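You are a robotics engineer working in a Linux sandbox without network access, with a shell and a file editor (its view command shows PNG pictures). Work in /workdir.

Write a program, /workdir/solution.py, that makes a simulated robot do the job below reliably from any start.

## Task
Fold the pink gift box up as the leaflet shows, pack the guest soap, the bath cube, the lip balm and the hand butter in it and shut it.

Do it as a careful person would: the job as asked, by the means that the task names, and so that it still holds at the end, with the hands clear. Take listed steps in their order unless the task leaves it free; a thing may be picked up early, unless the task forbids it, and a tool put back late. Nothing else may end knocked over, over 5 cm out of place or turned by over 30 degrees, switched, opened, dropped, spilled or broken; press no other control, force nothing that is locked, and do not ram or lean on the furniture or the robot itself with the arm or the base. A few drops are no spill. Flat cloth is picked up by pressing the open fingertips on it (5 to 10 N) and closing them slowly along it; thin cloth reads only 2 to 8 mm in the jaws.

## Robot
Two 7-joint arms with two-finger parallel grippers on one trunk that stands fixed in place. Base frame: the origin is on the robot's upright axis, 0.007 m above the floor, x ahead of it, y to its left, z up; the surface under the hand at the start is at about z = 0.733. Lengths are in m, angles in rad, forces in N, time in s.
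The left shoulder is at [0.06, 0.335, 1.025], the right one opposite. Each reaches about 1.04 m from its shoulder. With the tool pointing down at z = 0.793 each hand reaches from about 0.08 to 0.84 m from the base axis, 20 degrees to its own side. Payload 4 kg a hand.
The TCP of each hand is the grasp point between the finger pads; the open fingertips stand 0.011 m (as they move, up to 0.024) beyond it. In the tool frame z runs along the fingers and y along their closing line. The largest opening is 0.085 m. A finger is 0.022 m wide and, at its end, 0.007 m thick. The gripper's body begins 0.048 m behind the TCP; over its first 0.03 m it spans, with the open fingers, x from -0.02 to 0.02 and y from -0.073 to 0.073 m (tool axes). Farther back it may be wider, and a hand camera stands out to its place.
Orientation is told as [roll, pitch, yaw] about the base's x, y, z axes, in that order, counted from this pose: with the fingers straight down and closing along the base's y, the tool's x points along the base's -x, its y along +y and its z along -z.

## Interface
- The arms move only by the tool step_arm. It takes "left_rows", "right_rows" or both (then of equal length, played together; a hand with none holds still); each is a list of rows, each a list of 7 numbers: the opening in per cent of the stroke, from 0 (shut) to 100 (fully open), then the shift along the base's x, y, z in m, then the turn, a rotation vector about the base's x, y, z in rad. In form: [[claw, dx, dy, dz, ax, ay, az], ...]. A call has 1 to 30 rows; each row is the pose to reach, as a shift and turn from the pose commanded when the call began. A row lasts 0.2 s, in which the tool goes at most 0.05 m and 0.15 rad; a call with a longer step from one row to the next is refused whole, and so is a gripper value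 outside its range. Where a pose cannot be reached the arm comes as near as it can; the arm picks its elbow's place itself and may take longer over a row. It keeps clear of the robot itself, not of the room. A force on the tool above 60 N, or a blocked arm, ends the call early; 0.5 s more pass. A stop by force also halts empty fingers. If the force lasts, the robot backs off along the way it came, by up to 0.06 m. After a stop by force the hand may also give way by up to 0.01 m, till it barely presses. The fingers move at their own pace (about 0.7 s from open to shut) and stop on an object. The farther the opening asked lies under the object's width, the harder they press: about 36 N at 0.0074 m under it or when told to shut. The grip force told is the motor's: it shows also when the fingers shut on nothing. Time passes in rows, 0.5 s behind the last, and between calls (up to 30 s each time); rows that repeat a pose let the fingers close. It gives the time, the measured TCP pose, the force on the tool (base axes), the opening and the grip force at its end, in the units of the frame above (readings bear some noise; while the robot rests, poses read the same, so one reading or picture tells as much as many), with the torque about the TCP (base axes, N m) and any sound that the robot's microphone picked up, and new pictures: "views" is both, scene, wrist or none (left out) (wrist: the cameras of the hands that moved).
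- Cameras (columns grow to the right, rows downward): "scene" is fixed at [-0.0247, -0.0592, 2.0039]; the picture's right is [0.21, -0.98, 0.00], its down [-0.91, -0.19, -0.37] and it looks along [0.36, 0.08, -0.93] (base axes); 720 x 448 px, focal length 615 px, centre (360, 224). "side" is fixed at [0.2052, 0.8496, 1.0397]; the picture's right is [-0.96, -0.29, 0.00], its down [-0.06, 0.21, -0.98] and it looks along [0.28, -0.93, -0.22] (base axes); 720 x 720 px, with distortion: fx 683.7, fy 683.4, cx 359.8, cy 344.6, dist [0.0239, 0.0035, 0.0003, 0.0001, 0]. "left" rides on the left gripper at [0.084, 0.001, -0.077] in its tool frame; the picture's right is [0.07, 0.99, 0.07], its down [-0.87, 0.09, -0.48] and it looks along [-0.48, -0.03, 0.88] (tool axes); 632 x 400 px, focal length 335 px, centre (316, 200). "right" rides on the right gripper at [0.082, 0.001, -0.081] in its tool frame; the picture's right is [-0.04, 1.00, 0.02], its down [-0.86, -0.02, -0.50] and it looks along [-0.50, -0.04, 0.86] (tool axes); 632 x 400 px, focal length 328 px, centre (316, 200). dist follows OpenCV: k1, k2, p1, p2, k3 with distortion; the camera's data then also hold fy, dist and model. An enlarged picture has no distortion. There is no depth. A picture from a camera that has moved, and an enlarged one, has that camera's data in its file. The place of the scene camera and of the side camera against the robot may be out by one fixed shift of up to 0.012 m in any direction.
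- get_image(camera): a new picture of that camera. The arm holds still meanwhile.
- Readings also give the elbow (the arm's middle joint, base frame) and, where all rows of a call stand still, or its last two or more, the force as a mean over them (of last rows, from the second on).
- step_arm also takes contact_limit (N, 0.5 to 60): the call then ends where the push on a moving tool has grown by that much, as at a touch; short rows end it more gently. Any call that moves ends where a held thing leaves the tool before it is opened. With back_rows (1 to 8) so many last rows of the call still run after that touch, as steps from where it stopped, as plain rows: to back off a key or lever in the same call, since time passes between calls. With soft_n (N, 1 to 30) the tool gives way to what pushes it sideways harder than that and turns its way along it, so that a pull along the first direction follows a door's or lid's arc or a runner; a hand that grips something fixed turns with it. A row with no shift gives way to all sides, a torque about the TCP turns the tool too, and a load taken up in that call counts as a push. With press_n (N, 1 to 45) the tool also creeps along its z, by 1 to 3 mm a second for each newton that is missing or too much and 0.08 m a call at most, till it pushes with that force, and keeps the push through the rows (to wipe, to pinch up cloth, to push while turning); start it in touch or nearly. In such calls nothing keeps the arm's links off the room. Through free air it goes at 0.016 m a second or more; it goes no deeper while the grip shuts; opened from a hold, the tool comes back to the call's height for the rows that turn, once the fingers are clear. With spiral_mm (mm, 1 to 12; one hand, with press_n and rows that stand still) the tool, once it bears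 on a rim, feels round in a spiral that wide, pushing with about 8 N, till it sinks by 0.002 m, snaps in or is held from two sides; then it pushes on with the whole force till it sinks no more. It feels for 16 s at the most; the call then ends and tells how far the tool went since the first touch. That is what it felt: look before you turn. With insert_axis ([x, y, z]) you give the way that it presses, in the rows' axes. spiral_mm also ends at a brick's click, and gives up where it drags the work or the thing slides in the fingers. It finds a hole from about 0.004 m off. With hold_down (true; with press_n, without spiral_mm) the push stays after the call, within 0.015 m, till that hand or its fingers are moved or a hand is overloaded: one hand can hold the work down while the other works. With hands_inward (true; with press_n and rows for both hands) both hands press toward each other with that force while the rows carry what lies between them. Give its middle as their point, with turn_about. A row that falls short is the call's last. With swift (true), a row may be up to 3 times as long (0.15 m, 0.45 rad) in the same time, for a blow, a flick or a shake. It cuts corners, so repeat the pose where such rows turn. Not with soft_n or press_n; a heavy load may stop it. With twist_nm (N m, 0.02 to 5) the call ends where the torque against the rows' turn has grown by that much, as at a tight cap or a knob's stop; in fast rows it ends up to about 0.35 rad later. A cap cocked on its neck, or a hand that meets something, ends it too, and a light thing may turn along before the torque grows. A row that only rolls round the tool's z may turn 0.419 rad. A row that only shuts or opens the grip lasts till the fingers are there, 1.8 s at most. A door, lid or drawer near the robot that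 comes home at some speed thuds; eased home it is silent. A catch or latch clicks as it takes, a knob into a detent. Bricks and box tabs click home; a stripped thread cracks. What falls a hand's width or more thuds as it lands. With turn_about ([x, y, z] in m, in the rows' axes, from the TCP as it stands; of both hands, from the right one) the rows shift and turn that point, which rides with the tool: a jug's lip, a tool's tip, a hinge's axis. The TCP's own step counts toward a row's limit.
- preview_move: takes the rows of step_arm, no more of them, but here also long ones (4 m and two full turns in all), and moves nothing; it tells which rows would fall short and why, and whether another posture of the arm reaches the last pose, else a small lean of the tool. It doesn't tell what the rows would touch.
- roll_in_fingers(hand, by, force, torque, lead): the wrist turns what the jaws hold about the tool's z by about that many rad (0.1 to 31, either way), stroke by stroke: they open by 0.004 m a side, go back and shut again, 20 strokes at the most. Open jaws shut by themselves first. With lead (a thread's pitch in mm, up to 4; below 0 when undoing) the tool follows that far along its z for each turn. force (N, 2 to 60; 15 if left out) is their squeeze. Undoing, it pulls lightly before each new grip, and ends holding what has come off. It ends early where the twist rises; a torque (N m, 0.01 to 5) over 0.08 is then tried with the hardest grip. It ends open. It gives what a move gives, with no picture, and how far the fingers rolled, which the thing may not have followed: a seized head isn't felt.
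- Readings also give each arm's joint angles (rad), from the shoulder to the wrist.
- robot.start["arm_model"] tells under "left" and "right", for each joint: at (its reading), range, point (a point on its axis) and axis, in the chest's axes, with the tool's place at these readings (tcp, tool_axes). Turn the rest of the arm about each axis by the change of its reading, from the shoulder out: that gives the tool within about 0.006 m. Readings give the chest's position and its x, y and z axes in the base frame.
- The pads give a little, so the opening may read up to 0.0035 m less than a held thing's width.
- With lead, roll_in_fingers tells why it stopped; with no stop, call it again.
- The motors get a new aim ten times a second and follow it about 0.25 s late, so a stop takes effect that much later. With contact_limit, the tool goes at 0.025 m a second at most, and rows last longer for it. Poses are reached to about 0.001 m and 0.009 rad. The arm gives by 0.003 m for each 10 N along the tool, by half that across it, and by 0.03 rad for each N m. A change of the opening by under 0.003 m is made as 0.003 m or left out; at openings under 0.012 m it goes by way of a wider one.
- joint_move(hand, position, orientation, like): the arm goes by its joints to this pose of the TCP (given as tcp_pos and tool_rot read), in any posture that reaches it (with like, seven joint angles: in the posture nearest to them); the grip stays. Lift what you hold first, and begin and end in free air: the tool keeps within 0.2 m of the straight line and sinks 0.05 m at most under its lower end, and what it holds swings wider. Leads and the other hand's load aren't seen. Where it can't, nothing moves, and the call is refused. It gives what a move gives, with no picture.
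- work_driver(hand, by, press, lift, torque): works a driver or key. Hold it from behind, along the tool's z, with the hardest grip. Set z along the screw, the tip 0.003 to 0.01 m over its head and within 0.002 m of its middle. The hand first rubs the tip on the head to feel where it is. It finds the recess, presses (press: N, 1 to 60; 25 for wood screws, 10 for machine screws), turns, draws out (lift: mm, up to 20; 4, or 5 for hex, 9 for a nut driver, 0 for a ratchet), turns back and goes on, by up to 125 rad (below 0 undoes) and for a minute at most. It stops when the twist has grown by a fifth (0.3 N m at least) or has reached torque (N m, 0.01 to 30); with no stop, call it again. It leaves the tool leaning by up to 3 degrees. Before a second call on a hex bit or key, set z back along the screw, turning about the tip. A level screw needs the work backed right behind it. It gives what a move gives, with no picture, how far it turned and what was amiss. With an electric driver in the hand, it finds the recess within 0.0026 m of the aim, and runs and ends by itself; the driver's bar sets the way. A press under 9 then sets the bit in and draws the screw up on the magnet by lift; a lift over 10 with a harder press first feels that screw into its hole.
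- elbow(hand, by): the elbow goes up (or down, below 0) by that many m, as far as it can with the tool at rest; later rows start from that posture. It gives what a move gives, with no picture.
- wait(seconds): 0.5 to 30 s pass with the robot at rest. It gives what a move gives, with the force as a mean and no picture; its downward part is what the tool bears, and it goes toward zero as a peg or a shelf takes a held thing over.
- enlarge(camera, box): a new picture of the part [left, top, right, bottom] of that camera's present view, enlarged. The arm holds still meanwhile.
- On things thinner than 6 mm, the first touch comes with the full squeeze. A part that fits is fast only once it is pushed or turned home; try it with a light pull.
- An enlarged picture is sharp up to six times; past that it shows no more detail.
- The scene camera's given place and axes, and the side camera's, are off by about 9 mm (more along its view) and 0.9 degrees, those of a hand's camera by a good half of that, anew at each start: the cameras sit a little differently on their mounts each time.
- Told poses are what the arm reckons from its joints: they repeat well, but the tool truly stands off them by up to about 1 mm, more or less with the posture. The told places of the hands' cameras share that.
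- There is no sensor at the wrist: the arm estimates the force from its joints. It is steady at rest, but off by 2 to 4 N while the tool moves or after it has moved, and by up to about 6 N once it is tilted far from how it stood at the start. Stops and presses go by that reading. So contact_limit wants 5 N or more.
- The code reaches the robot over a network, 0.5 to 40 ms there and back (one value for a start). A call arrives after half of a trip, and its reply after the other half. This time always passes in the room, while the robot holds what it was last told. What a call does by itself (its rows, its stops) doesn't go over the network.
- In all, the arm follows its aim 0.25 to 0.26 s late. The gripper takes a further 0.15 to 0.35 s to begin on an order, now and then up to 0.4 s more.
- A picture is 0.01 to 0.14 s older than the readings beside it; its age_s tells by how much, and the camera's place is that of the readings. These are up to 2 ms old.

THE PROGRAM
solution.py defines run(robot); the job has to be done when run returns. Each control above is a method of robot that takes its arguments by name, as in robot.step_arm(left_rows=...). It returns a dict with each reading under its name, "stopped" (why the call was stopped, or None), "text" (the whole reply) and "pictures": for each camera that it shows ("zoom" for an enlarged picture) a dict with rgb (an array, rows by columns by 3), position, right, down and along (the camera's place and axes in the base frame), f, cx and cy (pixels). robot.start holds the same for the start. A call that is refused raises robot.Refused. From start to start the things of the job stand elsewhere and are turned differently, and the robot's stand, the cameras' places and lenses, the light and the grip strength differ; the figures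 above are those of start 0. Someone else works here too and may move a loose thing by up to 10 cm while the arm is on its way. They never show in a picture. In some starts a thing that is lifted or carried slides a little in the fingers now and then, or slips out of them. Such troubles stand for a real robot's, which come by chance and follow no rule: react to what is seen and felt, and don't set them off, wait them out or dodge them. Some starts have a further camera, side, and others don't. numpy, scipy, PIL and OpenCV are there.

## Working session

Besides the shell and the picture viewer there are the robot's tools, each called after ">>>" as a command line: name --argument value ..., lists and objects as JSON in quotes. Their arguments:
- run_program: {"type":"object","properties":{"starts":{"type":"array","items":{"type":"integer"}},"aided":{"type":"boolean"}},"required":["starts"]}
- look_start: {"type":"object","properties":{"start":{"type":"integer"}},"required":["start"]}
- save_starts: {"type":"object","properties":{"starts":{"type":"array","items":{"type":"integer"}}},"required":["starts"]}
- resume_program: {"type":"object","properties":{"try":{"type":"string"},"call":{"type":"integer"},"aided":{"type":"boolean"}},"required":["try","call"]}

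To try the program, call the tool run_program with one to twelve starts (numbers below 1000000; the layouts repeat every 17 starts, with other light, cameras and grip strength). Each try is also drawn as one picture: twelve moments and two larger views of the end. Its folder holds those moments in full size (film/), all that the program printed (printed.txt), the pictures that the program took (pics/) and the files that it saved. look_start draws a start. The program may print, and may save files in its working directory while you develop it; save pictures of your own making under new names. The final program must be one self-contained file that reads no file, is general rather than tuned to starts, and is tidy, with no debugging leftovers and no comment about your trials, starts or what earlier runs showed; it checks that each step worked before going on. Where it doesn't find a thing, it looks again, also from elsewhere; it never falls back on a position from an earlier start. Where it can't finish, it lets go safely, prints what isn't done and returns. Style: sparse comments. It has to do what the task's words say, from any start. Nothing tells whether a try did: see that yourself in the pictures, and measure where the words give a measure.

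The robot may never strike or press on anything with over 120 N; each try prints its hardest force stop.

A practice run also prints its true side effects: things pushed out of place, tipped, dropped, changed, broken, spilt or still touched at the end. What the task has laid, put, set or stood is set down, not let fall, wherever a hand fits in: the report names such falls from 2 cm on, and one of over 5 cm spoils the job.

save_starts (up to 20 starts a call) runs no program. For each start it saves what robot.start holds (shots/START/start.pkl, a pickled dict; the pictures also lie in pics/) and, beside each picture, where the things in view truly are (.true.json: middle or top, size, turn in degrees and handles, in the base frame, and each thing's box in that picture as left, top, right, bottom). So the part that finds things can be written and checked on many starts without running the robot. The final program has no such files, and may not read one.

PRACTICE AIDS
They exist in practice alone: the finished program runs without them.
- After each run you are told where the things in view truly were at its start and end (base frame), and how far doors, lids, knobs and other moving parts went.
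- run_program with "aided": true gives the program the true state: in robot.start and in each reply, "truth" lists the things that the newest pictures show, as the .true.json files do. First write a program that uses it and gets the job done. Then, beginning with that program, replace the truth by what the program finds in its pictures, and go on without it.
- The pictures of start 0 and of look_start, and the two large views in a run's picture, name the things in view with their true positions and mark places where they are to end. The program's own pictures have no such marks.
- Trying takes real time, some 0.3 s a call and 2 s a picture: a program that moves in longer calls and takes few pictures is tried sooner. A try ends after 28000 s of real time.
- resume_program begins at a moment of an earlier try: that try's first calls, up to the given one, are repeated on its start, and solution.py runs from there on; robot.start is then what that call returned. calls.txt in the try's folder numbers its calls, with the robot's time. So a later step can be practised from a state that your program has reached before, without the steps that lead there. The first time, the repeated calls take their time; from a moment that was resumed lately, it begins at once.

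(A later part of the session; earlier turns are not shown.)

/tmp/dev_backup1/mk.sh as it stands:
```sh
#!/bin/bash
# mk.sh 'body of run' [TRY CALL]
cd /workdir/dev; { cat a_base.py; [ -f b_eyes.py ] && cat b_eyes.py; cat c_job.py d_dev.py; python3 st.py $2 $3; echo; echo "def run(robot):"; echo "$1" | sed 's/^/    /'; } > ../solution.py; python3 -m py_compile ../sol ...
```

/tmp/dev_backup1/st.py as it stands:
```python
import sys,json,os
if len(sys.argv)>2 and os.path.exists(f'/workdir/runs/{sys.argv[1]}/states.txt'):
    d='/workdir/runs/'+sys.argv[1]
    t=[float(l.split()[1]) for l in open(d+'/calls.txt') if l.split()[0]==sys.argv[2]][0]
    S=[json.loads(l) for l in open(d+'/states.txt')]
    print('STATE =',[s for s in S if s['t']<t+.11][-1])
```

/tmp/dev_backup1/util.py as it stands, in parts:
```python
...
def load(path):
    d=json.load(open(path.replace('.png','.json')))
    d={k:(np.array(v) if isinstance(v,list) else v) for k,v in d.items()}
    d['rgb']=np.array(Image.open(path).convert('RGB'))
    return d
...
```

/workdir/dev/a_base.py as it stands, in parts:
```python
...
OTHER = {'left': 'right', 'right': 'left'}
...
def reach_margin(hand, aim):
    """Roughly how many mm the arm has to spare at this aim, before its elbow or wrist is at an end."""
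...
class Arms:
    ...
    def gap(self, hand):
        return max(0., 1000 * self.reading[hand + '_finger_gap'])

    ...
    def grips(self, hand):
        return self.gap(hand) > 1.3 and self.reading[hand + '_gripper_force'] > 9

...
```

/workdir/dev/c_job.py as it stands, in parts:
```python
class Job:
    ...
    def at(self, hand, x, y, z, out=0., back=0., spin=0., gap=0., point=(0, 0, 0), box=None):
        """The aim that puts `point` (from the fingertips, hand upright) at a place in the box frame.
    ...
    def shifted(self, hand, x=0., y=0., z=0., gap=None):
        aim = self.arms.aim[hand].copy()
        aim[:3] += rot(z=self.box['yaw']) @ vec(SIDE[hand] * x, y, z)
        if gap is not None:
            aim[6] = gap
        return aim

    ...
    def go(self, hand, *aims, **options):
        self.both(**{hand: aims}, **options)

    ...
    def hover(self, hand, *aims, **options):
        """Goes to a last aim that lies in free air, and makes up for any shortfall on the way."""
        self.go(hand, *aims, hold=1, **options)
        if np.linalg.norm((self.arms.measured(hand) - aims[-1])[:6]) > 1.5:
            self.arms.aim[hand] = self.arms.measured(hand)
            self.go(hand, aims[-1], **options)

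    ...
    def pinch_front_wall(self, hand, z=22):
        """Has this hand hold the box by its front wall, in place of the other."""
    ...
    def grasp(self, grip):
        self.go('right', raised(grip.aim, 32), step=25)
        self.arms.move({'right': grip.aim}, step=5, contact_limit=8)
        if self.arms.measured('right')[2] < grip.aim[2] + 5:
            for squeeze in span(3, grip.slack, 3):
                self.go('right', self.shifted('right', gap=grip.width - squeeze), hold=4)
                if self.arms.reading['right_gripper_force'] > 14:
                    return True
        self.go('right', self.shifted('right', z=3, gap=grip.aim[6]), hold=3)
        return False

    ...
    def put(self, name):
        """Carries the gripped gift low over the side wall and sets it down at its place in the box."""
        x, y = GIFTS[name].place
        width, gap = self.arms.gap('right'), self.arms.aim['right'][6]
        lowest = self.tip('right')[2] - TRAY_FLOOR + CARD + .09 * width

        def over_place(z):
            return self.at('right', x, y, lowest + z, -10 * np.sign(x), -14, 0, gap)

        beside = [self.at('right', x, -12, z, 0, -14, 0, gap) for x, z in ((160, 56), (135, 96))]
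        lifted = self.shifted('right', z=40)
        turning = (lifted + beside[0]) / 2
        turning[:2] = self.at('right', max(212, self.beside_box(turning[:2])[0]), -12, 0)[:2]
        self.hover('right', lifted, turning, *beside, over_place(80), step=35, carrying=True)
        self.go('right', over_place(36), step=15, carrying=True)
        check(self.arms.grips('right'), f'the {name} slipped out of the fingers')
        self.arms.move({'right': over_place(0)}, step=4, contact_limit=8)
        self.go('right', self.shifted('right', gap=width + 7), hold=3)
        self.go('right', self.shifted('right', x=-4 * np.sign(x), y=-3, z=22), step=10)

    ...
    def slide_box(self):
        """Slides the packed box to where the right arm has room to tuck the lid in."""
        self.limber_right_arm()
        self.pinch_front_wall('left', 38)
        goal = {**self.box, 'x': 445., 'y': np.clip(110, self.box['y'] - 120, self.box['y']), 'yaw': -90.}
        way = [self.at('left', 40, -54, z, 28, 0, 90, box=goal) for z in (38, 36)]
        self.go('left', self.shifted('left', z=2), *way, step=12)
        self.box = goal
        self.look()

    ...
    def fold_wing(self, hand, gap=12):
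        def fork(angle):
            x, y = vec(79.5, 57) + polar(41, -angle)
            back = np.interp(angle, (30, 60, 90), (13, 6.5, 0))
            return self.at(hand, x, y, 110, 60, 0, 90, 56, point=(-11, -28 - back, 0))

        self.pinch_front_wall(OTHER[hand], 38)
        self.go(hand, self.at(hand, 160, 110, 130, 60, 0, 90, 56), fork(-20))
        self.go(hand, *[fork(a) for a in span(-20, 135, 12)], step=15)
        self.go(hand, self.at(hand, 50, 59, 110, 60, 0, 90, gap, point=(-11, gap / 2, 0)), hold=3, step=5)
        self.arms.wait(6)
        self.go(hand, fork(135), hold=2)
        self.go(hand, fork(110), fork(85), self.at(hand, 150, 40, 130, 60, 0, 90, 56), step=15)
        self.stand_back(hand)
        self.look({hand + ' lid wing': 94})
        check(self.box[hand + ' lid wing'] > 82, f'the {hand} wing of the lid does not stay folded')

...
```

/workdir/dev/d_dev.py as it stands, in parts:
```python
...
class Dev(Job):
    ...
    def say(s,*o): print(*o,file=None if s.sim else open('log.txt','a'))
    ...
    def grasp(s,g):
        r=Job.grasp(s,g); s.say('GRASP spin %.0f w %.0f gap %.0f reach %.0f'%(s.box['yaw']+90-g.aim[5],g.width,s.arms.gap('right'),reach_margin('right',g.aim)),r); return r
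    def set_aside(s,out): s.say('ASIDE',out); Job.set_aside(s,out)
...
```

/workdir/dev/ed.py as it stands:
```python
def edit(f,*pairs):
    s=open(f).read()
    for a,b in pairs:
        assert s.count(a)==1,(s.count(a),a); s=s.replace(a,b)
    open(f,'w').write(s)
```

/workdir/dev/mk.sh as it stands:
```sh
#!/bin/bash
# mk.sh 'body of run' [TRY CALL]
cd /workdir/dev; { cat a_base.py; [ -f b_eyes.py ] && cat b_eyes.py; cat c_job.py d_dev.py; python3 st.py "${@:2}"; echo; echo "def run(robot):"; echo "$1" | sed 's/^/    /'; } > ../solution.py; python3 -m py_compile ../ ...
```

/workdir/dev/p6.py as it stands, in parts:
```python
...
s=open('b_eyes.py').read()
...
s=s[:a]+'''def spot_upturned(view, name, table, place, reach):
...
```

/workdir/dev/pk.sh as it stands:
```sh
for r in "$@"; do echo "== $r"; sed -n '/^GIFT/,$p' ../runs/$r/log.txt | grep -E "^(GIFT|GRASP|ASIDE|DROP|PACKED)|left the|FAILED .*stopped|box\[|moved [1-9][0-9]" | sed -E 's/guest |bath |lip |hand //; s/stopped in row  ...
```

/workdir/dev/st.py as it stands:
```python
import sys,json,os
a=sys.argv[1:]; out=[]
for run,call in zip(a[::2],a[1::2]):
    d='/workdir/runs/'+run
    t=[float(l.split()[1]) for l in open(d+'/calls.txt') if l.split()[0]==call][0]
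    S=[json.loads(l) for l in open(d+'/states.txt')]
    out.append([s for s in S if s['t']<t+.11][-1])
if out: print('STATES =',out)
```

```bash
cd /workdir/dev && cat > e2.py <<'E'
from ed import edit
edit('c_job.py',
("""        self.pinch_front_wall('left', 38)
        now = self.box['tuck flap']
""","""        if self.box['tuck flap'] > 45:
            return
        self.pinch_front_wall('left', 38)
        now = self.box['tuck flap']
"""),
("""        self.pinch_front_wall(OTHER[hand], 38)
        self.go(hand, self.at(hand, 160, 110""","""        if self.box[hand + ' lid wing'] > 82:
            return
        self.pinch_front_wall(OTHER[hand], 38)
        self.go(hand, self.at(hand, 160, 110"""))
edit('d_dev.py',("s.say('GRASP spin %.0f w %.0f gap %.0f reach %.0f'%(s.box['yaw']+90-g.aim[5],g.width,s.arms.gap('right'),reach_margin('right',g.aim)),r)",
"s.say('GRASP spin %.0f w %.0f gap %.1f asked %.1f F %.0f reach %.0f'%(s.box['yaw']+90-g.aim[5],g.width,s.arms.gap('right'),s.arms.aim['right'][6],s.arms.reading['right_gripper_force'],reach_margin('right',g.aim)),r)"))
E
python3 e2.py; ./mk.sh "class Firm(Dev):
    def grasp(s,g):
        r=Dev.grasp(s,g)
        if r:
            s.go('right',s.shifted('right',gap=s.arms.gap('right')-8),hold=4); s.say('GRASP firm',s.arms.gap('right'),s.arms.reading['right_gripper_force'])
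        return r
j=Firm(robot)
for n in GIFTS: j.pack(n)" 056_start335 257
```

```text
(no output)
```

>>> resume_program --try "056_start335" --call 257 --aided true

```text
start 335: the program ran to its end; ended at 639 s after 202 calls; force stops 0; side effects: none; picture: runs/057_start335/film.png
truly, at the start (base frame, m): pink gift box middle [0.413, 0.28, 0.743], turned -69.0 degrees; guest soap middle [0.505, -0.035, 0.756], turned 12.0 degrees; pink gift box inside top [0.416, 0.281, 0.744], turned -69.0 degrees; bath cube middle [0.416, -0.112, 0.757], turned -88.0 degrees; lip balm middle [0.411, -0.042, 0.755], turned -82.0 degrees; hand butter middle [0.509, -0.1, 0.757], turned -82.0 degrees; pink gift box back wall middle [0.491, 0.309, 0.743], turned to -0.0 degrees (shut 90.0, open 0.0); pink gift box right back ear middle [0.528, 0.204, 0.743], turned to 0.0 degrees (shut 90.0, open 0.0); gift tray middle [0.46, -0.07, 0.748], turned -82.0 degrees; pink gift box right outer wall middle [0.455, 0.167, 0.743], turned to -0.0 degrees (shut 90.0, open 0.0); pink gift box lid middle [0.567, 0.337, 0.743], turned to -0.0 degrees (shut 90.0, open 0.0); pink gift box right wall top middle [0.466, 0.137, 0.743], turned to 0.0 degrees (shut 90.0, open 0.0); pink gift box right lid wing middle [0.603, 0.243, 0.743], turned to 0.0 degrees (shut 90.0, open 0.0); pink gift box front wall middle [0.335, 0.251, 0.743], turned to 0.0 degrees (shut 90.0, open 0.0); pink gift box left back ear middle [0.45, 0.412, 0.743], turned to 0.0 degrees (shut 90.0, open 0.0); pink gift box right front ear middle [0.375, 0.147, 0.743], turned to -0.0 degrees (shut 90.0, open 0.0)
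truly, at the end (base frame, m): pink gift box middle [0.427, 0.252, 0.743], turned -89.0 degrees; guest soap middle [0.451, 0.218, 0.755], turned 89.0 degrees; pink gift box inside top [0.431, 0.252, 0.744], turned -89.0 degrees; bath cube middle [0.407, 0.214, 0.756], turned 0.0 degrees; lip balm middle [0.408, 0.288, 0.754], turned -6.0 degrees; hand butter middle [0.45, 0.289, 0.756], turned 4.0 degrees; pink gift box left lid wing middle [0.48, 0.353, 0.854], turned to 0.1 degrees (shut 90.0, open 0.0); pink gift box right lid wing middle [0.482, 0.152, 0.854], turned to 0.1 degrees (shut 90.0, open 0.0); pink gift box left wall top middle [0.426, 0.34, 0.801], turned to 92.9 degrees (shut 90.0, open 0.0); pink gift box right wall top middle [0.428, 0.164, 0.801], turned to 85.8 degrees (shut 90.0, open 0.0); pink gift box left outer wall middle [0.426, 0.343, 0.772], turned to 89.5 degrees (shut 90.0, open 0.0); pink gift box right outer wall middle [0.428, 0.161, 0.772], turned to 89.5 degrees (shut 90.0, open 0.0); pink gift box left inner wall middle [0.426, 0.336, 0.772], turned to 86.4 degrees (shut 90.0, open 0.0); pink gift box right inner wall middle [0.428, 0.168, 0.773], turned to 93.8 degrees (shut 90.0, open 0.0); pink gift box left front ear middle [0.396, 0.339, 0.771], turned to 89.5 degrees (shut 90.0, open 0.0); pink gift box right front ear middle [0.398, 0.164, 0.771], turned to 89.5 degrees (shut 90.0, open 0.0)
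truly, parts that move: pink gift box back wall turns from 90 (shut) to 0 (open) degrees: -0 at the start, -0 to 149.8 on the way, 89.4 at the end; pink gift box right back ear turns from 90 (shut) to 0 (open) degrees: 0 at the start, -30.4 to 154 on the way, 89.5 at the end; pink gift box right outer wall turns from 90 (shut) to 0 (open) degrees: -0 at the start, -0 to 90.4 on the way, 89.5 at the end; pink gift box lid turns from 90 (shut) to 0 (open) degrees: -0 at the start, -0.2 to 7.7 on the way, 1 at the end; pink gift box right wall top turns from 90 (shut) to 0 (open) degrees: 0 at the start, 0 to 98 on the way, 85.8 at the end; pink gift box right lid wing turns from 90 (shut) to 0 (open) degrees: 0 at the start, 0 to 0.1 on the way, 0.1 at the end; pink gift box front wall turns from 90 (shut) to 0 (open) degrees: 0 at the start, 0 to 145.8 on the way, 90 at the end; pink gift box left back ear turns from 90 (shut) to 0 (open) degrees: 0 at the start, -30.4 to 155.2 on the way, 89.5 at the end
416.4 FAILED ['hover'] an arm was stopped: stopped in row 7 (right hand): the held thing left the tool; the commanded pose is now the
455.9 FAILED ['hover'] an arm was stopped: stopped in row 13 (right hand): the held thing left the tool; the commanded pose is now th
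```

```bash
cd /workdir/dev && bash pk.sh 057_start335; grep -n "> 45:\|> 82:\|white = " c_job.py b_eyes.py
```

```text
== 057_start335
GIFT d2 soap [287 75] 52x35x20 flat err [1 -0] z15 tilt 0
GRASP spin 79 w 52 gap 52.9 asked 49.1 F 17 True
GRASP firm 52.900000000000006 17.9
416.4 put Re[193 -31 -41]F[-1 1 -2] Rrot[6 -3 -41] the held thing left the tool
416.4 FAILED ['hover'] an arm was stopped: the held thing left the tool
PACKED soap False [231 13 18]
GIFT d9 soap [231 13] 54x37x20 flat err [0 0] z18 tilt 26
GRASP spin 76 w 54 gap 52.9 asked 48.5 F 17 True
GRASP firm 52.900000000000006 16.2
455.9 put Re[124 -35 -32]F[-0 1 -3] Rrot[0 -10 0] the held thing left the tool
455.9 FAILED ['hover'] an arm was stopped: the held thing left the tool
PACKED soap False [174 -3 11]
GIFT d17 soap [173 -3] 51x32x20 flat err [1 -1] z11 tilt 0
GRASP spin 90 w 36 gap 34.0 asked 30.5 F 16 True
GRASP firm 34.0 16.9
ASIDE 50
GIFT d21 soap [212 -11] 52x32x20 flat err [2 1] z11 tilt 0
GRASP spin -1 w 52 gap 53.2 asked 48.7 F 18 True
GRASP firm 53.199999999999996 18.3
PACKED soap True [34 24 14]
GIFT d26 cube [364 -16] 32x31x23 flat err [1 0] z16 tilt 0
GRASP spin 89 w 31 gap 31.6 asked 28.1 F 18 True
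GRASP firm 31.6 17.2
PACKED cube True [37 -20 15]
GIFT d31 balm [294 -20] 34x33x18 flat err [0 -1] z14 tilt 0
GRASP spin 76 w 34 gap 34.3 asked 31.5 F 17 True
GRASP firm 34.3 18.2
PACKED balm True [-36 -18 13]
GIFT d36 butter [353 78] 36x35x22 flat err [1 -0] z16 tilt 0
GRASP spin 86 w 36 gap 37.3 asked 32.8 F 18 True
GRASP firm 37.3 18.0
PACKED butter True [-37 24 15]
c_job.py:694:        if self.box['tuck flap'] > 45:
c_job.py:716:        if self.box[hand + ' lid wing'] > 82:
b_eyes.py:75:        white = max(195, np.percentile(red[::2, ::2], 99.5))
```

```bash
cd /workdir/dev && python3 - <<'E'
import glob,pickle,numpy as np
R={}
for r in sorted(glob.glob('../runs/0[345]*')):
    s=int(r.split('start')[1])
    if s in R: continue
    F={'left':[],'right':[]}
    for f in sorted(glob.glob(r+'/d*.pkl'))[12:32]:
        try: d=pickle.load(open(f,'rb'))
        except Exception: continue
        for h in F: F[h].append(d['r'][h+'_gripper_force'])
    if F['left'] and max(F['left'])>3: R[s]=(max(F['left']),max(F['right']))
print(len(R)); print(sorted((round(b),round(a),s) for s,(a,b) in R.items()))
E
./mk.sh "class Firm(Dev):
    def grasp(s,g):
        r=Dev.grasp(s,g)
        if r:
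            s.go('right',s.shifted('right',gap=s.arms.gap('right')-8),hold=4); s.say('GRASP firm',s.arms.gap('right'),s.arms.reading['right_gripper_force'])
        return r
j=Firm(robot)
for n in GIFTS: j.pack(n)" 056_start330 255
```

```text
Traceback (most recent call last):
  File "<stdin>", line 10, in <module>
KeyError: 'left_gripper_force'
```

>>> resume_program --try "056_start330" --call 255 --aided true

```text
start 330: the program ran to its end; ended at 527 s after 109 calls; force stops 0; side effects: none; picture: runs/058_start330/film.png
truly, at the start (base frame, m): pink gift box middle [0.441, 0.19, 0.735], turned -94.0 degrees; guest soap middle [0.48, -0.123, 0.747], turned 8.0 degrees; pink gift box inside top [0.445, 0.189, 0.736], turned -94.0 degrees; bath cube middle [0.388, -0.188, 0.748], turned -92.0 degrees; lip balm middle [0.388, -0.123, 0.747], turned -86.0 degrees; hand butter middle [0.479, -0.184, 0.749], turned -86.0 degrees; gift tray middle [0.434, -0.153, 0.74], turned -86.0 degrees; pink gift box front wall middle [0.358, 0.195, 0.735], turned to 0.0 degrees (shut 90.0, open 0.0); pink gift box back wall middle [0.524, 0.184, 0.735], turned to -0.0 degrees (shut 90.0, open 0.0); pink gift box right outer wall middle [0.433, 0.07, 0.735], turned to -0.0 degrees (shut 90.0, open 0.0); pink gift box right front ear middle [0.353, 0.084, 0.735], turned to -0.0 degrees (shut 90.0, open 0.0); pink gift box right inner wall middle [0.43, 0.006, 0.735], turned to 0.0 degrees (shut 90.0, open 0.0); pink gift box right back ear middle [0.515, 0.074, 0.735], turned to 0.0 degrees (shut 90.0, open 0.0); pink gift box left outer wall middle [0.448, 0.309, 0.735], turned to -0.0 degrees (shut 90.0, open 0.0); pink gift box right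 wall top middle [0.431, 0.037, 0.735], turned to 0.0 degrees (shut 90.0, open 0.0); pink gift box left front ear middle [0.366, 0.305, 0.735], turned to -0.0 degrees (shut 90.0, open 0.0)
truly, at the end (base frame, m): pink gift box middle [0.438, 0.201, 0.735], turned -90.0 degrees; guest soap middle [0.461, 0.167, 0.746], turned 89.0 degrees; pink gift box inside top [0.442, 0.201, 0.736], turned -90.0 degrees; bath cube middle [0.416, 0.164, 0.747], turned -1.0 degrees; lip balm middle [0.419, 0.239, 0.745], turned -8.0 degrees; hand butter middle [0.463, 0.239, 0.747], turned -8.0 degrees; pink gift box left lid wing middle [0.493, 0.302, 0.846], turned to 0.1 degrees (shut 90.0, open 0.0); pink gift box right lid wing middle [0.494, 0.101, 0.846], turned to 0.1 degrees (shut 90.0, open 0.0); pink gift box left wall top middle [0.438, 0.289, 0.793], turned to 81.4 degrees (shut 90.0, open 0.0); pink gift box right wall top middle [0.439, 0.114, 0.793], turned to 87.6 degrees (shut 90.0, open 0.0); pink gift box left outer wall middle [0.438, 0.292, 0.764], turned to 89.6 degrees (shut 90.0, open 0.0); pink gift box left inner wall middle [0.438, 0.285, 0.765], turned to 97.8 degrees (shut 90.0, open 0.0); pink gift box right outer wall middle [0.439, 0.11, 0.764], turned to 89.5 degrees (shut 90.0, open 0.0); pink gift box left front ear middle [0.408, 0.289, 0.763], turned to 89.5 degrees (shut 90.0, open 0.0); pink gift box right inner wall middle [0.439, 0.117, 0.765], turned to 91.7 degrees (shut 90.0, open 0.0); pink gift box right front ear middle [0.408, 0.114, 0.763], turned to 89.5 degrees (shut 90.0, open 0.0)
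truly, parts that move: pink gift box front wall turns from 90 (shut) to 0 (open) degrees: 0 at the start, 0 to 147.1 on the way, 89.6 at the end; pink gift box back wall turns from 90 (shut) to 0 (open) degrees: -0 at the start, -0 to 153 on the way, 89 at the end; pink gift box right outer wall turns from 90 (shut) to 0 (open) degrees: -0 at the start, -0 to 90.5 on the way, 89.5 at the end; pink gift box right front ear turns from 90 (shut) to 0 (open) degrees: -0 at the start, -29.1 to 159 on the way, 89.5 at the end; pink gift box right inner wall turns from 90 (shut) to 0 (open) degrees: 0 at the start, 0 to 108.9 on the way, 91.7 at the end; pink gift box right back ear turns from 90 (shut) to 0 (open) degrees: 0 at the start, -47.3 to 156.8 on the way, 89.5 at the end; pink gift box left outer wall turns from 90 (shut) to 0 (open) degrees: -0 at the start, -0.1 to 90.4 on the way, 89.6 at the end; pink gift box right wall top turns from 90 (shut) to 0 (open) degrees: 0 at the start, -0.1 to 98 on the way, 87.6 at the end
```

```bash
cd /workdir/dev && bash pk.sh 058_start330; python3 - <<'E'
import glob,pickle,numpy as np
R={}
for r in sorted(glob.glob('../runs/0[345]*')):
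    s=int(r.split('start')[1])
    if s in R: continue
    F={'left':[],'right':[]}
    for f in sorted(glob.glob(r+'/d*.pkl'))[12:32]:
        try:
            d=pickle.load(open(f,'rb'))
            for h in F: F[h].append(d['r'][h+'_gripper_force'])
        except Exception: continue
    if F['left'] and max(F['left'])>3: R[s]=(max(F['left']),max(F['right']))
print(len(R)); print(*sorted((round(b),round(a),s) for s,(a,b) in R.items()))
E
```

```text
== 058_start330
GIFT d2 soap [324 40] 54x35x20 flat err [0 -0] z14 tilt 0
GRASP spin 83 w 54 gap 54.1 asked 50.6 F 21 True
GRASP firm 54.1 41.0
PACKED soap True [34 22 13]
GIFT d7 cube [390 -53] 39x36x23 flat err [0 1] z15 tilt 0
GRASP spin 91 w 36 gap 35.2 asked 33.4 F 20 True
GRASP firm 35.2 41.4
PACKED cube True [37 -23 14]
GIFT d12 balm [324 -52] 39x38x18 flat err [-0 -0] z14 tilt 0
GRASP spin 76 w 39 gap 38.4 asked 35.9 F 20 True
GRASP firm 38.4 41.1
PACKED balm True [-38 -20 12]
GIFT d17 butter [386 40] 41x40x22 flat err [-0 1] z16 tilt 0
GRASP spin 76 w 41 gap 40.0 asked 37.7 F 21 True
GRASP firm 40.0 41.7
PACKED butter True [-38 24 14]
66
(16, 17, 320) (17, 18, 334) (19, 19, 335) (19, 20, 305) (20, 20, 10) (21, 20, 323) (22, 21, 13) (22, 22, 11) (22, 22, 205) (22, 22, 343) (23, 23, 202) (23, 23, 206) (23, 24, 336) (24, 24, 109) (24, 24, 112) (24, 24, 209) (24, 24, 210) (24, 24, 211) (24, 24, 322) (24, 25, 212) (25, 26, 324) (26, 26, 12) (26, 26, 107) (26, 26, 333) (27, 27, 7) (27, 27, 104) (27, 27, 329) (27, 28, 20) (28, 27, 4) (28, 28, 6) (28, 28, 17) (28, 28, 105) (28, 28, 111) (28, 28, 321) (29, 29, 116) (30, 29, 8) (30, 30, 102) (30, 30, 201) (30, 30, 204) (30, 30, 312) (30, 30, 315) (30, 30, 331) (31, 31, 311) (31, 31, 326) (31, 31, 328) (32, 33, 14) (33, 33, 118) (33, 33, 200) (33, 33, 327) (33, 33, 346) (34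, 33, 208) (34, 34, 103) (34, 34, 108) (34, 34, 207) (34, 34, 306) (35, 36, 314) (36, 36, 1) (36, 36, 332) (37, 37, 310) (38, 38, 5) (38, 38, 213) (38, 38, 330) (39, 39, 15) (39, 39, 203) (39, 39, 325) (40, 40, 313)
```

```bash
cd /workdir/dev && cat > e3.py <<'E'
from ed import edit
edit('c_job.py',
("""                if self.arms.reading['right_gripper_force'] > 14:
                    return True
""","""                if self.arms.grips('right'):
                    self.go('right', self.shifted('right', gap=self.arms.gap('right') - 6), hold=3)
                    return True
"""),
("""        beside = [self.at('right', x, -12, z, 0, -14, 0, gap) for x, z in ((160, 56), (135, 96))]
        lifted = self.shifted('right', z=40)
        turning = (lifted + beside[0]) / 2
""","""        beside, by_rim = (self.at('right', x, -12, z, 0, -14, 0, gap) for x, z in ((160, 52), (135, 96)))
        lifted = self.shifted('right', z=40)
        turning = (lifted + beside) / 2
"""),
("""        self.hover('right', lifted, turning, *beside, over_place(80), step=35, carrying=True)
        self.go('right', over_place(36), step=15, carrying=True)
""","""        self.hover('right', lifted, turning, beside, step=35, carrying=True)
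        self.hover('right', by_rim, over_place(80), over_place(66), over_place(36), step=40, carrying=True)
"""))
E
python3 e3.py && ./mk.sh 'Dev(robot).run()'
```

```text
(no output)
```

>>> run_program --starts '[350,351,352,353,354,355,356,357,358,335]' --aided true

```text
start 350: the program ran to its end; ended at 713 s after 481 calls; force stops 0; side effects: none; picture: runs/059_start350/film.png
truly, at the start (base frame, m): pink gift box middle [0.375, 0.281, 0.738], turned -109.0 degrees; guest soap middle [0.453, -0.014, 0.751], turned 18.0 degrees; pink gift box inside top [0.378, 0.28, 0.74], turned -109.0 degrees; bath cube middle [0.371, -0.101, 0.752], turned -82.0 degrees; lip balm middle [0.359, -0.03, 0.749], turned -76.0 degrees; hand butter middle [0.464, -0.08, 0.75], turned -76.0 degrees; gift tray middle [0.412, -0.054, 0.743], turned -76.0 degrees; pink gift box back wall middle [0.453, 0.255, 0.738], turned to -0.0 degrees (shut 90.0, open 0.0); pink gift box left back ear middle [0.487, 0.36, 0.738], turned to 0.0 degrees (shut 90.0, open 0.0); pink gift box right lid wing middle [0.499, 0.133, 0.738], turned to 0.0 degrees (shut 90.0, open 0.0); pink gift box left outer wall middle [0.413, 0.395, 0.738], turned to -0.0 degrees (shut 90.0, open 0.0); pink gift box lid middle [0.53, 0.229, 0.738], turned to -0.0 degrees (shut 90.0, open 0.0); pink gift box left lid wing middle [0.563, 0.324, 0.738], turned to 0.0 degrees (shut 90.0, open 0.0); pink gift box left wall top middle [0.423, 0.426, 0.738], turned to 0.0 degrees (shut 90.0, open 0.0); pink gift box left inner wall middle [0.433, 0.456, 0.738], turned to 0.0 degrees (shut 90.0, open 0.0); pink gift box front wall middle [0.296, 0.308, 0.738], turned to 0.0 degrees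 (shut 90.0, open 0.0)
truly, at the end (base frame, m): pink gift box middle [0.442, 0.16, 0.738], turned -92.0 degrees; guest soap middle [0.463, 0.125, 0.75], turned 87.0 degrees; pink gift box inside top [0.446, 0.16, 0.74], turned -92.0 degrees; bath cube middle [0.418, 0.123, 0.751], turned -3.0 degrees; lip balm middle [0.424, 0.197, 0.748], turned -1.0 degrees; hand butter middle [0.466, 0.197, 0.75], turned -1.0 degrees; pink gift box right wall top middle [0.44, 0.072, 0.797], turned to 86.2 degrees (shut 90.0, open 0.0); pink gift box left wall top middle [0.445, 0.248, 0.796], turned to 93.5 degrees (shut 90.0, open 0.0); gift tray middle [0.412, -0.054, 0.743], turned -76.0 degrees; pink gift box right outer wall middle [0.44, 0.069, 0.768], turned to 89.5 degrees (shut 90.0, open 0.0); pink gift box left outer wall middle [0.445, 0.251, 0.768], turned to 89.5 degrees (shut 90.0, open 0.0); pink gift box left front ear middle [0.414, 0.249, 0.766], turned to 89.5 degrees (shut 90.0, open 0.0); pink gift box right inner wall middle [0.44, 0.076, 0.768], turned to 93.0 degrees (shut 90.0, open 0.0); pink gift box left inner wall middle [0.445, 0.244, 0.768], turned to 85.8 degrees (shut 90.0, open 0.0); pink gift box right back ear middle [0.47, 0.072, 0.766], turned to 89.5 degrees (shut 90.0, open 0.0); pink gift box right lid wing middle [0.441, 0.082, 0.773], turned to 94.2 degrees (shut 90.0, open 0.0)
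truly, parts that move: pink gift box back wall turns from 90 (shut) to 0 (open) degrees: -0 at the start, -0 to 148.7 on the way, 91.2 at the end; pink gift box left back ear turns from 90 (shut) to 0 (open) degrees: 0 at the start, -27.6 to 154.2 on the way, 89.5 at the end; pink gift box right lid wing turns from 90 (shut) to 0 (open) degrees: 0 at the start, -18 to 161.7 on the way, 94.2 at the end; pink gift box left outer wall turns from 90 (shut) to 0 (open) degrees: -0 at the start, -0.1 to 90.4 on the way, 89.5 at the end; pink gift box lid turns from 90 (shut) to 0 (open) degrees: -0 at the start, -1.7 to 91.3 on the way, 91.3 at the end; pink gift box left lid wing turns from 90 (shut) to 0 (open) degrees: 0 at the start, 0 to 159.5 on the way, 94.2 at the end; pink gift box left wall top turns from 90 (shut) to 0 (open) degrees: 0 at the start, 0 to 98.1 on the way, 93.5 at the end; pink gift box left inner wall turns from 90 (shut) to 0 (open) degrees: 0 at the start, 0 to 106.5 on the way, 85.8 at the end
The box is folded, packed and shut.

start 351: the program ran to its end; ended at 741 s after 492 calls; force stops 0; side effects: none; picture: runs/059_start351/film.png
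truly, at the start (base frame, m): pink gift box middle [0.363, 0.053, 0.746], turned -114.0 degrees; guest soap middle [0.418, -0.242, 0.758], turned 14.0 degrees; pink gift box inside top [0.367, 0.052, 0.748], turned -114.0 degrees; bath cube middle [0.334, -0.319, 0.76], turned -86.0 degrees; lip balm middle [0.327, -0.251, 0.757], turned -80.0 degrees; hand butter middle [0.424, -0.306, 0.758], turned -80.0 degrees; pink gift box back wall middle [0.439, 0.019, 0.746], turned to -0.0 degrees (shut 90.0, open 0.0); pink gift box front wall middle [0.288, 0.087, 0.746], turned to 0.0 degrees (shut 90.0, open 0.0); pink gift box left outer wall middle [0.413, 0.163, 0.746], turned to -0.0 degrees (shut 90.0, open 0.0); pink gift box right outer wall middle [0.314, -0.056, 0.746], turned to -0.0 degrees (shut 90.0, open 0.0); pink gift box left back ear middle [0.483, 0.121, 0.746], turned to 0.0 degrees (shut 90.0, open 0.0); pink gift box right back ear middle [0.392, -0.081, 0.746], turned to 0.0 degrees (shut 90.0, open 0.0); pink gift box left front ear middle [0.334, 0.188, 0.746], turned to -0.0 degrees (shut 90.0, open 0.0); pink gift box right front ear middle [0.243, -0.015, 0.746], turned to -0.0 degrees (shut 90.0, open 0.0); pink gift box left wall top middle [0.426, 0.192, 0.746], turned to 0.0 degrees (shut 90.0, open 0.0); pink gift box right wall top middle [0.301, -0.086, 0.746], turned to 0.0 degrees (shut 90.0, open 0.0)
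truly, at the end (base frame, m): pink gift box middle [0.445, 0.062, 0.746], turned -89.0 degrees; guest soap middle [0.465, 0.028, 0.757], turned 89.0 degrees; pink gift box inside top [0.449, 0.062, 0.748], turned -89.0 degrees; bath cube middle [0.421, 0.026, 0.76], turned 90.0 degrees; lip balm middle [0.423, 0.1, 0.756], turned 10.0 degrees; hand butter middle [0.466, 0.099, 0.758], turned 8.0 degrees; pink gift box right wall top middle [0.445, -0.026, 0.804], turned to 93.9 degrees (shut 90.0, open 0.0); pink gift box left wall top middle [0.444, 0.15, 0.804], turned to 92.8 degrees (shut 90.0, open 0.0); pink gift box right outer wall middle [0.446, -0.029, 0.775], turned to 89.5 degrees (shut 90.0, open 0.0); pink gift box left outer wall middle [0.444, 0.153, 0.775], turned to 89.5 degrees (shut 90.0, open 0.0); pink gift box right front ear middle [0.415, -0.026, 0.774], turned to 89.5 degrees (shut 90.0, open 0.0); pink gift box right inner wall middle [0.445, -0.022, 0.775], turned to 85.4 degrees (shut 90.0, open 0.0); pink gift box left front ear middle [0.413, 0.149, 0.774], turned to 89.5 degrees (shut 90.0, open 0.0); pink gift box right lid wing middle [0.446, -0.016, 0.781], turned to 94.2 degrees (shut 90.0, open 0.0); pink gift box left inner wall middle [0.444, 0.146, 0.775], turned to 86.5 degrees (shut 90.0, open 0.0); pink gift box left lid wing middle [0.444, 0.139, 0.781], turned to 95.5 degrees (shut 90.0, open 0.0)
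truly, parts that move: pink gift box back wall turns from 90 (shut) to 0 (open) degrees: -0 at the start, -0 to 150 on the way, 91.1 at the end; pink gift box front wall turns from 90 (shut) to 0 (open) degrees: 0 at the start, 0 to 146.2 on the way, 89.3 at the end; pink gift box left outer wall turns from 90 (shut) to 0 (open) degrees: -0 at the start, -0.1 to 90.4 on the way, 89.5 at the end; pink gift box right outer wall turns from 90 (shut) to 0 (open) degrees: -0 at the start, -0 to 90.4 on the way, 89.5 at the end; pink gift box left back ear turns from 90 (shut) to 0 (open) degrees: 0 at the start, -31 to 155 on the way, 89.5 at the end; pink gift box right back ear turns from 90 (shut) to 0 (open) degrees: 0 at the start, -31 to 154.7 on the way, 89.5 at the end; pink gift box left front ear turns from 90 (shut) to 0 (open) degrees: -0 at the start, -27.8 to 159.7 on the way, 89.5 at the end; pink gift box right front ear turns from 90 (shut) to 0 (open) degrees: -0 at the start, -27.8 to 158.2 on the way, 89.5 at the end
449.4 FAILED ['hover'] an arm was stopped: stopped in row 9 (right hand): the held thing left the tool; the commanded pose is now the
The box is folded, packed and shut.

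start 352: the program ran to its end; ended at 704 s after 463 calls; force stops 0; side effects: none; picture: runs/059_start352/film.png
truly, at the start (base frame, m): pink gift box middle [0.413, 0.28, 0.743], turned -69.0 degrees; guest soap middle [0.505, -0.035, 0.756], turned 12.0 degrees; pink gift box inside top [0.416, 0.281, 0.744], turned -69.0 degrees; bath cube middle [0.416, -0.112, 0.757], turned -88.0 degrees; lip balm middle [0.411, -0.042, 0.755], turned -82.0 degrees; hand butter middle [0.509, -0.1, 0.757], turned -82.0 degrees; gift tray middle [0.46, -0.07, 0.748], turned -82.0 degrees; pink gift box back wall middle [0.491, 0.309, 0.743], turned to -0.0 degrees (shut 90.0, open 0.0); pink gift box left lid wing middle [0.532, 0.432, 0.743], turned to 0.0 degrees (shut 90.0, open 0.0); pink gift box left back ear middle [0.45, 0.412, 0.743], turned to 0.0 degrees (shut 90.0, open 0.0); pink gift box lid middle [0.567, 0.337, 0.743], turned to -0.0 degrees (shut 90.0, open 0.0); pink gift box tuck flap middle [0.639, 0.365, 0.743], turned to -0.0 degrees (shut 90.0, open 0.0); pink gift box left outer wall middle [0.37, 0.392, 0.743], turned to -0.0 degrees (shut 90.0, open 0.0); pink gift box left wall top middle [0.359, 0.422, 0.743], turned to 0.0 degrees (shut 90.0, open 0.0); pink gift box right inner wall middle [0.477, 0.107, 0.743], turned to 0.0 degrees (shut 90.0, open 0.0); pink gift box right lid wing middle [0.603, 0.243, 0.743], turned to 0.0 degrees (shut 90.0, open 0.0)
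truly, at the end (base frame, m): pink gift box middle [0.447, 0.135, 0.743], turned -89.0 degrees; guest soap middle [0.469, 0.102, 0.755], turned 89.0 degrees; pink gift box inside top [0.451, 0.135, 0.744], turned -89.0 degrees; bath cube middle [0.426, 0.099, 0.756], turned -1.0 degrees; lip balm middle [0.427, 0.172, 0.754], turned 0.0 degrees; hand butter middle [0.47, 0.172, 0.756], turned 4.0 degrees; pink gift box left wall top middle [0.446, 0.222, 0.801], turned to 93.7 degrees (shut 90.0, open 0.0); pink gift box right wall top middle [0.448, 0.047, 0.801], turned to 93.6 degrees (shut 90.0, open 0.0); gift tray middle [0.46, -0.07, 0.748], turned -82.0 degrees; pink gift box left outer wall middle [0.446, 0.226, 0.772], turned to 89.5 degrees (shut 90.0, open 0.0); pink gift box right outer wall middle [0.448, 0.044, 0.772], turned to 89.5 degrees (shut 90.0, open 0.0); pink gift box left front ear middle [0.415, 0.222, 0.771], turned to 89.5 degrees (shut 90.0, open 0.0); pink gift box left inner wall middle [0.446, 0.218, 0.772], turned to 85.6 degrees (shut 90.0, open 0.0); pink gift box left lid wing middle [0.447, 0.212, 0.778], turned to 96.2 degrees (shut 90.0, open 0.0); pink gift box right front ear middle [0.417, 0.047, 0.771], turned to 89.5 degrees (shut 90.0, open 0.0); pink gift box right inner wall middle [0.447, 0.051, 0.772], turned to 85.7 degrees (shut 90.0, open 0.0)
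truly, parts that move: pink gift box back wall turns from 90 (shut) to 0 (open) degrees: -0 at the start, -0 to 150.2 on the way, 91.2 at the end; pink gift box left lid wing turns from 90 (shut) to 0 (open) degrees: 0 at the start, 0 to 162.7 on the way, 96.2 at the end; pink gift box left back ear turns from 90 (shut) to 0 (open) degrees: 0 at the start, -32.6 to 155.3 on the way, 89.5 at the end; pink gift box lid turns from 90 (shut) to 0 (open) degrees: -0 at the start, -1.6 to 91.3 on the way, 91.3 at the end; pink gift box tuck flap turns from 90 (shut) to 0 (open) degrees: -0 at the start, -0 to 121.1 on the way, 88.3 at the end; pink gift box left outer wall turns from 90 (shut) to 0 (open) degrees: -0 at the start, -0.1 to 90.5 on the way, 89.5 at the end; pink gift box left wall top turns from 90 (shut) to 0 (open) degrees: 0 at the start, 0 to 98.8 on the way, 93.7 at the end; pink gift box right inner wall turns from 90 (shut) to 0 (open) degrees: 0 at the start, 0 to 99.6 on the way, 85.7 at the end
The box is folded, packed and shut.

start 353: the program ran to its end; ended at 738 s after 500 calls; force stops 0; side effects: none; picture: runs/059_start353/film.png
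truly, at the start (base frame, m): pink gift box middle [0.422, 0.133, 0.746], turned -91.0 degrees; guest soap middle [0.498, -0.161, 0.758], turned 14.0 degrees; pink gift box inside top [0.426, 0.133, 0.748], turned -91.0 degrees; bath cube middle [0.424, -0.238, 0.759], turned 98.0 degrees; lip balm middle [0.403, -0.172, 0.757], turned -80.0 degrees; hand butter middle [0.504, -0.222, 0.759], turned -80.0 degrees; pink gift box back wall middle [0.505, 0.131, 0.746], turned to -0.0 degrees (shut 90.0, open 0.0); pink gift box right outer wall middle [0.419, 0.013, 0.746], turned to -0.0 degrees (shut 90.0, open 0.0); pink gift box front wall middle [0.339, 0.135, 0.746], turned to 0.0 degrees (shut 90.0, open 0.0); pink gift box right back ear middle [0.501, 0.02, 0.746], turned to 0.0 degrees (shut 90.0, open 0.0); pink gift box right wall top middle [0.418, -0.02, 0.746], turned to 0.0 degrees (shut 90.0, open 0.0); pink gift box left outer wall middle [0.424, 0.253, 0.746], turned to -0.0 degrees (shut 90.0, open 0.0); pink gift box right front ear middle [0.338, 0.023, 0.746], turned to -0.0 degrees (shut 90.0, open 0.0); pink gift box lid middle [0.586, 0.129, 0.746], turned to -0.0 degrees (shut 90.0, open 0.0); pink gift box left back ear middle [0.506, 0.242, 0.746], turned to 0.0 degrees (shut 90.0, open 0.0); pink gift box right lid wing middle [0.584, 0.028, 0.746], turned to 0.0 degrees (shut 90.0, open 0.0)
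truly, at the end (base frame, m): pink gift box middle [0.447, 0.109, 0.746], turned -89.0 degrees; guest soap middle [0.47, 0.076, 0.757], turned 90.0 degrees; pink gift box inside top [0.451, 0.11, 0.748], turned -89.0 degrees; bath cube middle [0.424, 0.071, 0.758], turned -179.0 degrees; lip balm middle [0.428, 0.146, 0.756], turned -4.0 degrees; hand butter middle [0.469, 0.146, 0.758], turned -4.0 degrees; pink gift box left wall top middle [0.445, 0.197, 0.804], turned to 89.6 degrees (shut 90.0, open 0.0); pink gift box right wall top middle [0.449, 0.022, 0.804], turned to 92.1 degrees (shut 90.0, open 0.0); pink gift box left outer wall middle [0.445, 0.2, 0.776], turned to 89.5 degrees (shut 90.0, open 0.0); pink gift box right outer wall middle [0.449, 0.018, 0.776], turned to 89.5 degrees (shut 90.0, open 0.0); pink gift box left front ear middle [0.414, 0.196, 0.774], turned to 89.5 degrees (shut 90.0, open 0.0); pink gift box right front ear middle [0.419, 0.021, 0.774], turned to 89.5 degrees (shut 90.0, open 0.0); pink gift box left inner wall middle [0.445, 0.193, 0.776], turned to 89.7 degrees (shut 90.0, open 0.0); pink gift box right inner wall middle [0.449, 0.026, 0.776], turned to 87.2 degrees (shut 90.0, open 0.0); pink gift box left lid wing middle [0.446, 0.187, 0.781], turned to 95.1 degrees (shut 90.0, open 0.0); pink gift box right lid wing middle [0.45, 0.032, 0.781], turned to 96.6 degrees (shut 90.0, open 0.0)
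truly, parts that move: pink gift box back wall turns from 90 (shut) to 0 (open) degrees: -0 at the start, -0 to 150 on the way, 91.1 at the end; pink gift box right outer wall turns from 90 (shut) to 0 (open) degrees: -0 at the start, -0 to 90.4 on the way, 89.5 at the end; pink gift box front wall turns from 90 (shut) to 0 (open) degrees: 0 at the start, 0 to 146.7 on the way, 89.3 at the end; pink gift box right back ear turns from 90 (shut) to 0 (open) degrees: 0 at the start, -31.5 to 155.7 on the way, 89.5 at the end; pink gift box right wall top turns from 90 (shut) to 0 (open) degrees: 0 at the start, 0 to 98 on the way, 92.1 at the end; pink gift box left outer wall turns from 90 (shut) to 0 (open) degrees: -0 at the start, -0.1 to 90.4 on the way, 89.5 at the end; pink gift box right front ear turns from 90 (shut) to 0 (open) degrees: -0 at the start, -27.9 to 157.9 on the way, 89.5 at the end; pink gift box lid turns from 90 (shut) to 0 (open) degrees: -0 at the start, -1.6 to 91.3 on the way, 91.3 at the end
The box is folded, packed and shut.

start 354: the program ran to its end; ended at 696 s after 463 calls; force stops 0; side effects: none; picture: runs/059_start354/film.png
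truly, at the start (base frame, m): pink gift box middle [0.316, 0.218, 0.748], turned -101.0 degrees; guest soap middle [0.425, -0.152, 0.76], turned -16.0 degrees; pink gift box inside top [0.32, 0.217, 0.75], turned -101.0 degrees; bath cube middle [0.307, -0.173, 0.761], turned -116.0 degrees; lip balm middle [0.334, -0.113, 0.76], turned -110.0 degrees; hand butter middle [0.399, -0.209, 0.761], turned -110.0 degrees; pink gift box back wall middle [0.398, 0.202, 0.748], turned to -0.0 degrees (shut 90.0, open 0.0); pink gift box lid middle [0.477, 0.186, 0.748], turned to -0.0 degrees (shut 90.0, open 0.0); gift tray middle [0.367, -0.16, 0.753], turned -110.0 degrees; pink gift box right back ear middle [0.375, 0.093, 0.748], turned to 0.0 degrees (shut 90.0, open 0.0); pink gift box right lid wing middle [0.458, 0.087, 0.748], turned to 0.0 degrees (shut 90.0, open 0.0); pink gift box left back ear middle [0.418, 0.311, 0.748], turned to 0.0 degrees (shut 90.0, open 0.0); pink gift box left lid wing middle [0.497, 0.285, 0.748], turned to 0.0 degrees (shut 90.0, open 0.0); pink gift box tuck flap middle [0.554, 0.171, 0.748], turned to -0.0 degrees (shut 90.0, open 0.0); pink gift box right outer wall middle [0.293, 0.1, 0.748], turned to -0.0 degrees (shut 90.0, open 0.0); pink gift box left outer wall middle [0.339, 0.336, 0.748], turned to -0.0 degrees (shut 90.0, open 0.0)
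truly, at the end (base frame, m): pink gift box middle [0.447, 0.109, 0.748], turned -89.0 degrees; guest soap middle [0.469, 0.076, 0.759], turned 90.0 degrees; pink gift box inside top [0.451, 0.109, 0.75], turned -89.0 degrees; bath cube middle [0.427, 0.073, 0.76], turned 0.0 degrees; lip balm middle [0.428, 0.145, 0.759], turned -24.0 degrees; hand butter middle [0.469, 0.147, 0.76], turned -24.0 degrees; pink gift box left wall top middle [0.445, 0.196, 0.806], turned to 93.1 degrees (shut 90.0, open 0.0); pink gift box right wall top middle [0.448, 0.021, 0.806], turned to 90.3 degrees (shut 90.0, open 0.0); pink gift box left outer wall middle [0.445, 0.2, 0.778], turned to 89.5 degrees (shut 90.0, open 0.0); pink gift box right outer wall middle [0.448, 0.018, 0.778], turned to 89.5 degrees (shut 90.0, open 0.0); pink gift box left front ear middle [0.414, 0.196, 0.776], turned to 89.5 degrees (shut 90.0, open 0.0); pink gift box left inner wall middle [0.445, 0.193, 0.777], turned to 86.2 degrees (shut 90.0, open 0.0); pink gift box right front ear middle [0.417, 0.021, 0.776], turned to 89.5 degrees (shut 90.0, open 0.0); pink gift box right inner wall middle [0.448, 0.025, 0.778], turned to 89.0 degrees (shut 90.0, open 0.0); pink gift box left lid wing middle [0.446, 0.186, 0.783], turned to 94.6 degrees (shut 90.0, open 0.0); pink gift box right lid wing middle [0.449, 0.032, 0.783], turned to 96.6 degrees (shut 90.0, open 0.0)
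truly, parts that move: pink gift box back wall turns from 90 (shut) to 0 (open) degrees: -0 at the start, -0 to 149.1 on the way, 91.1 at the end; pink gift box lid turns from 90 (shut) to 0 (open) degrees: -0 at the start, -1.6 to 91.3 on the way, 91.3 at the end; pink gift box right back ear turns from 90 (shut) to 0 (open) degrees: 0 at the start, -28.9 to 155 on the way, 89.5 at the end; pink gift box right lid wing turns from 90 (shut) to 0 (open) degrees: 0 at the start, -17.1 to 166.9 on the way, 96.6 at the end; pink gift box left back ear turns from 90 (shut) to 0 (open) degrees: 0 at the start, -28.9 to 155.3 on the way, 89.5 at the end; pink gift box left lid wing turns from 90 (shut) to 0 (open) degrees: 0 at the start, 0 to 160.1 on the way, 94.6 at the end; pink gift box tuck flap turns from 90 (shut) to 0 (open) degrees: -0 at the start, -0 to 120.7 on the way, 88.2 at the end; pink gift box right outer wall turns from 90 (shut) to 0 (open) degrees: -0 at the start, -0 to 90.5 on the way, 89.5 at the end
The box is folded, packed and shut.

start 355: the program ran to its end; ended at 739 s after 495 calls; force stops 0; side effects: none; picture: runs/059_start355/film.png
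truly, at the start (base frame, m): pink gift box middle [0.441, 0.157, 0.751], turned -76.0 degrees; guest soap middle [0.461, -0.172, 0.764], turned 10.0 degrees; pink gift box inside top [0.445, 0.158, 0.752], turned -76.0 degrees; bath cube middle [0.446, -0.248, 0.764], turned -78.0 degrees; lip balm middle [0.373, -0.176, 0.763], turned -84.0 degrees; hand butter middle [0.359, -0.238, 0.764], turned 82.0 degrees; gift tray middle [0.418, -0.204, 0.756], turned -84.0 degrees; pink gift box right outer wall middle [0.47, 0.041, 0.751], turned to -0.0 degrees (shut 90.0, open 0.0); pink gift box front wall middle [0.36, 0.137, 0.751], turned to 0.0 degrees (shut 90.0, open 0.0); pink gift box back wall middle [0.521, 0.177, 0.751], turned to -0.0 degrees (shut 90.0, open 0.0); pink gift box right front ear middle [0.388, 0.03, 0.751], turned to -0.0 degrees (shut 90.0, open 0.0); pink gift box right back ear middle [0.547, 0.069, 0.751], turned to 0.0 degrees (shut 90.0, open 0.0); pink gift box right wall top middle [0.477, 0.009, 0.751], turned to 0.0 degrees (shut 90.0, open 0.0); pink gift box right inner wall middle [0.485, -0.021, 0.751], turned to 0.0 degrees (shut 90.0, open 0.0); pink gift box left outer wall middle [0.412, 0.274, 0.751], turned to -0.0 degrees (shut 90.0, open 0.0); pink gift box left front ear middle [0.335, 0.246, 0.751], turned to -0.0 degrees (shut 90.0, open 0.0)
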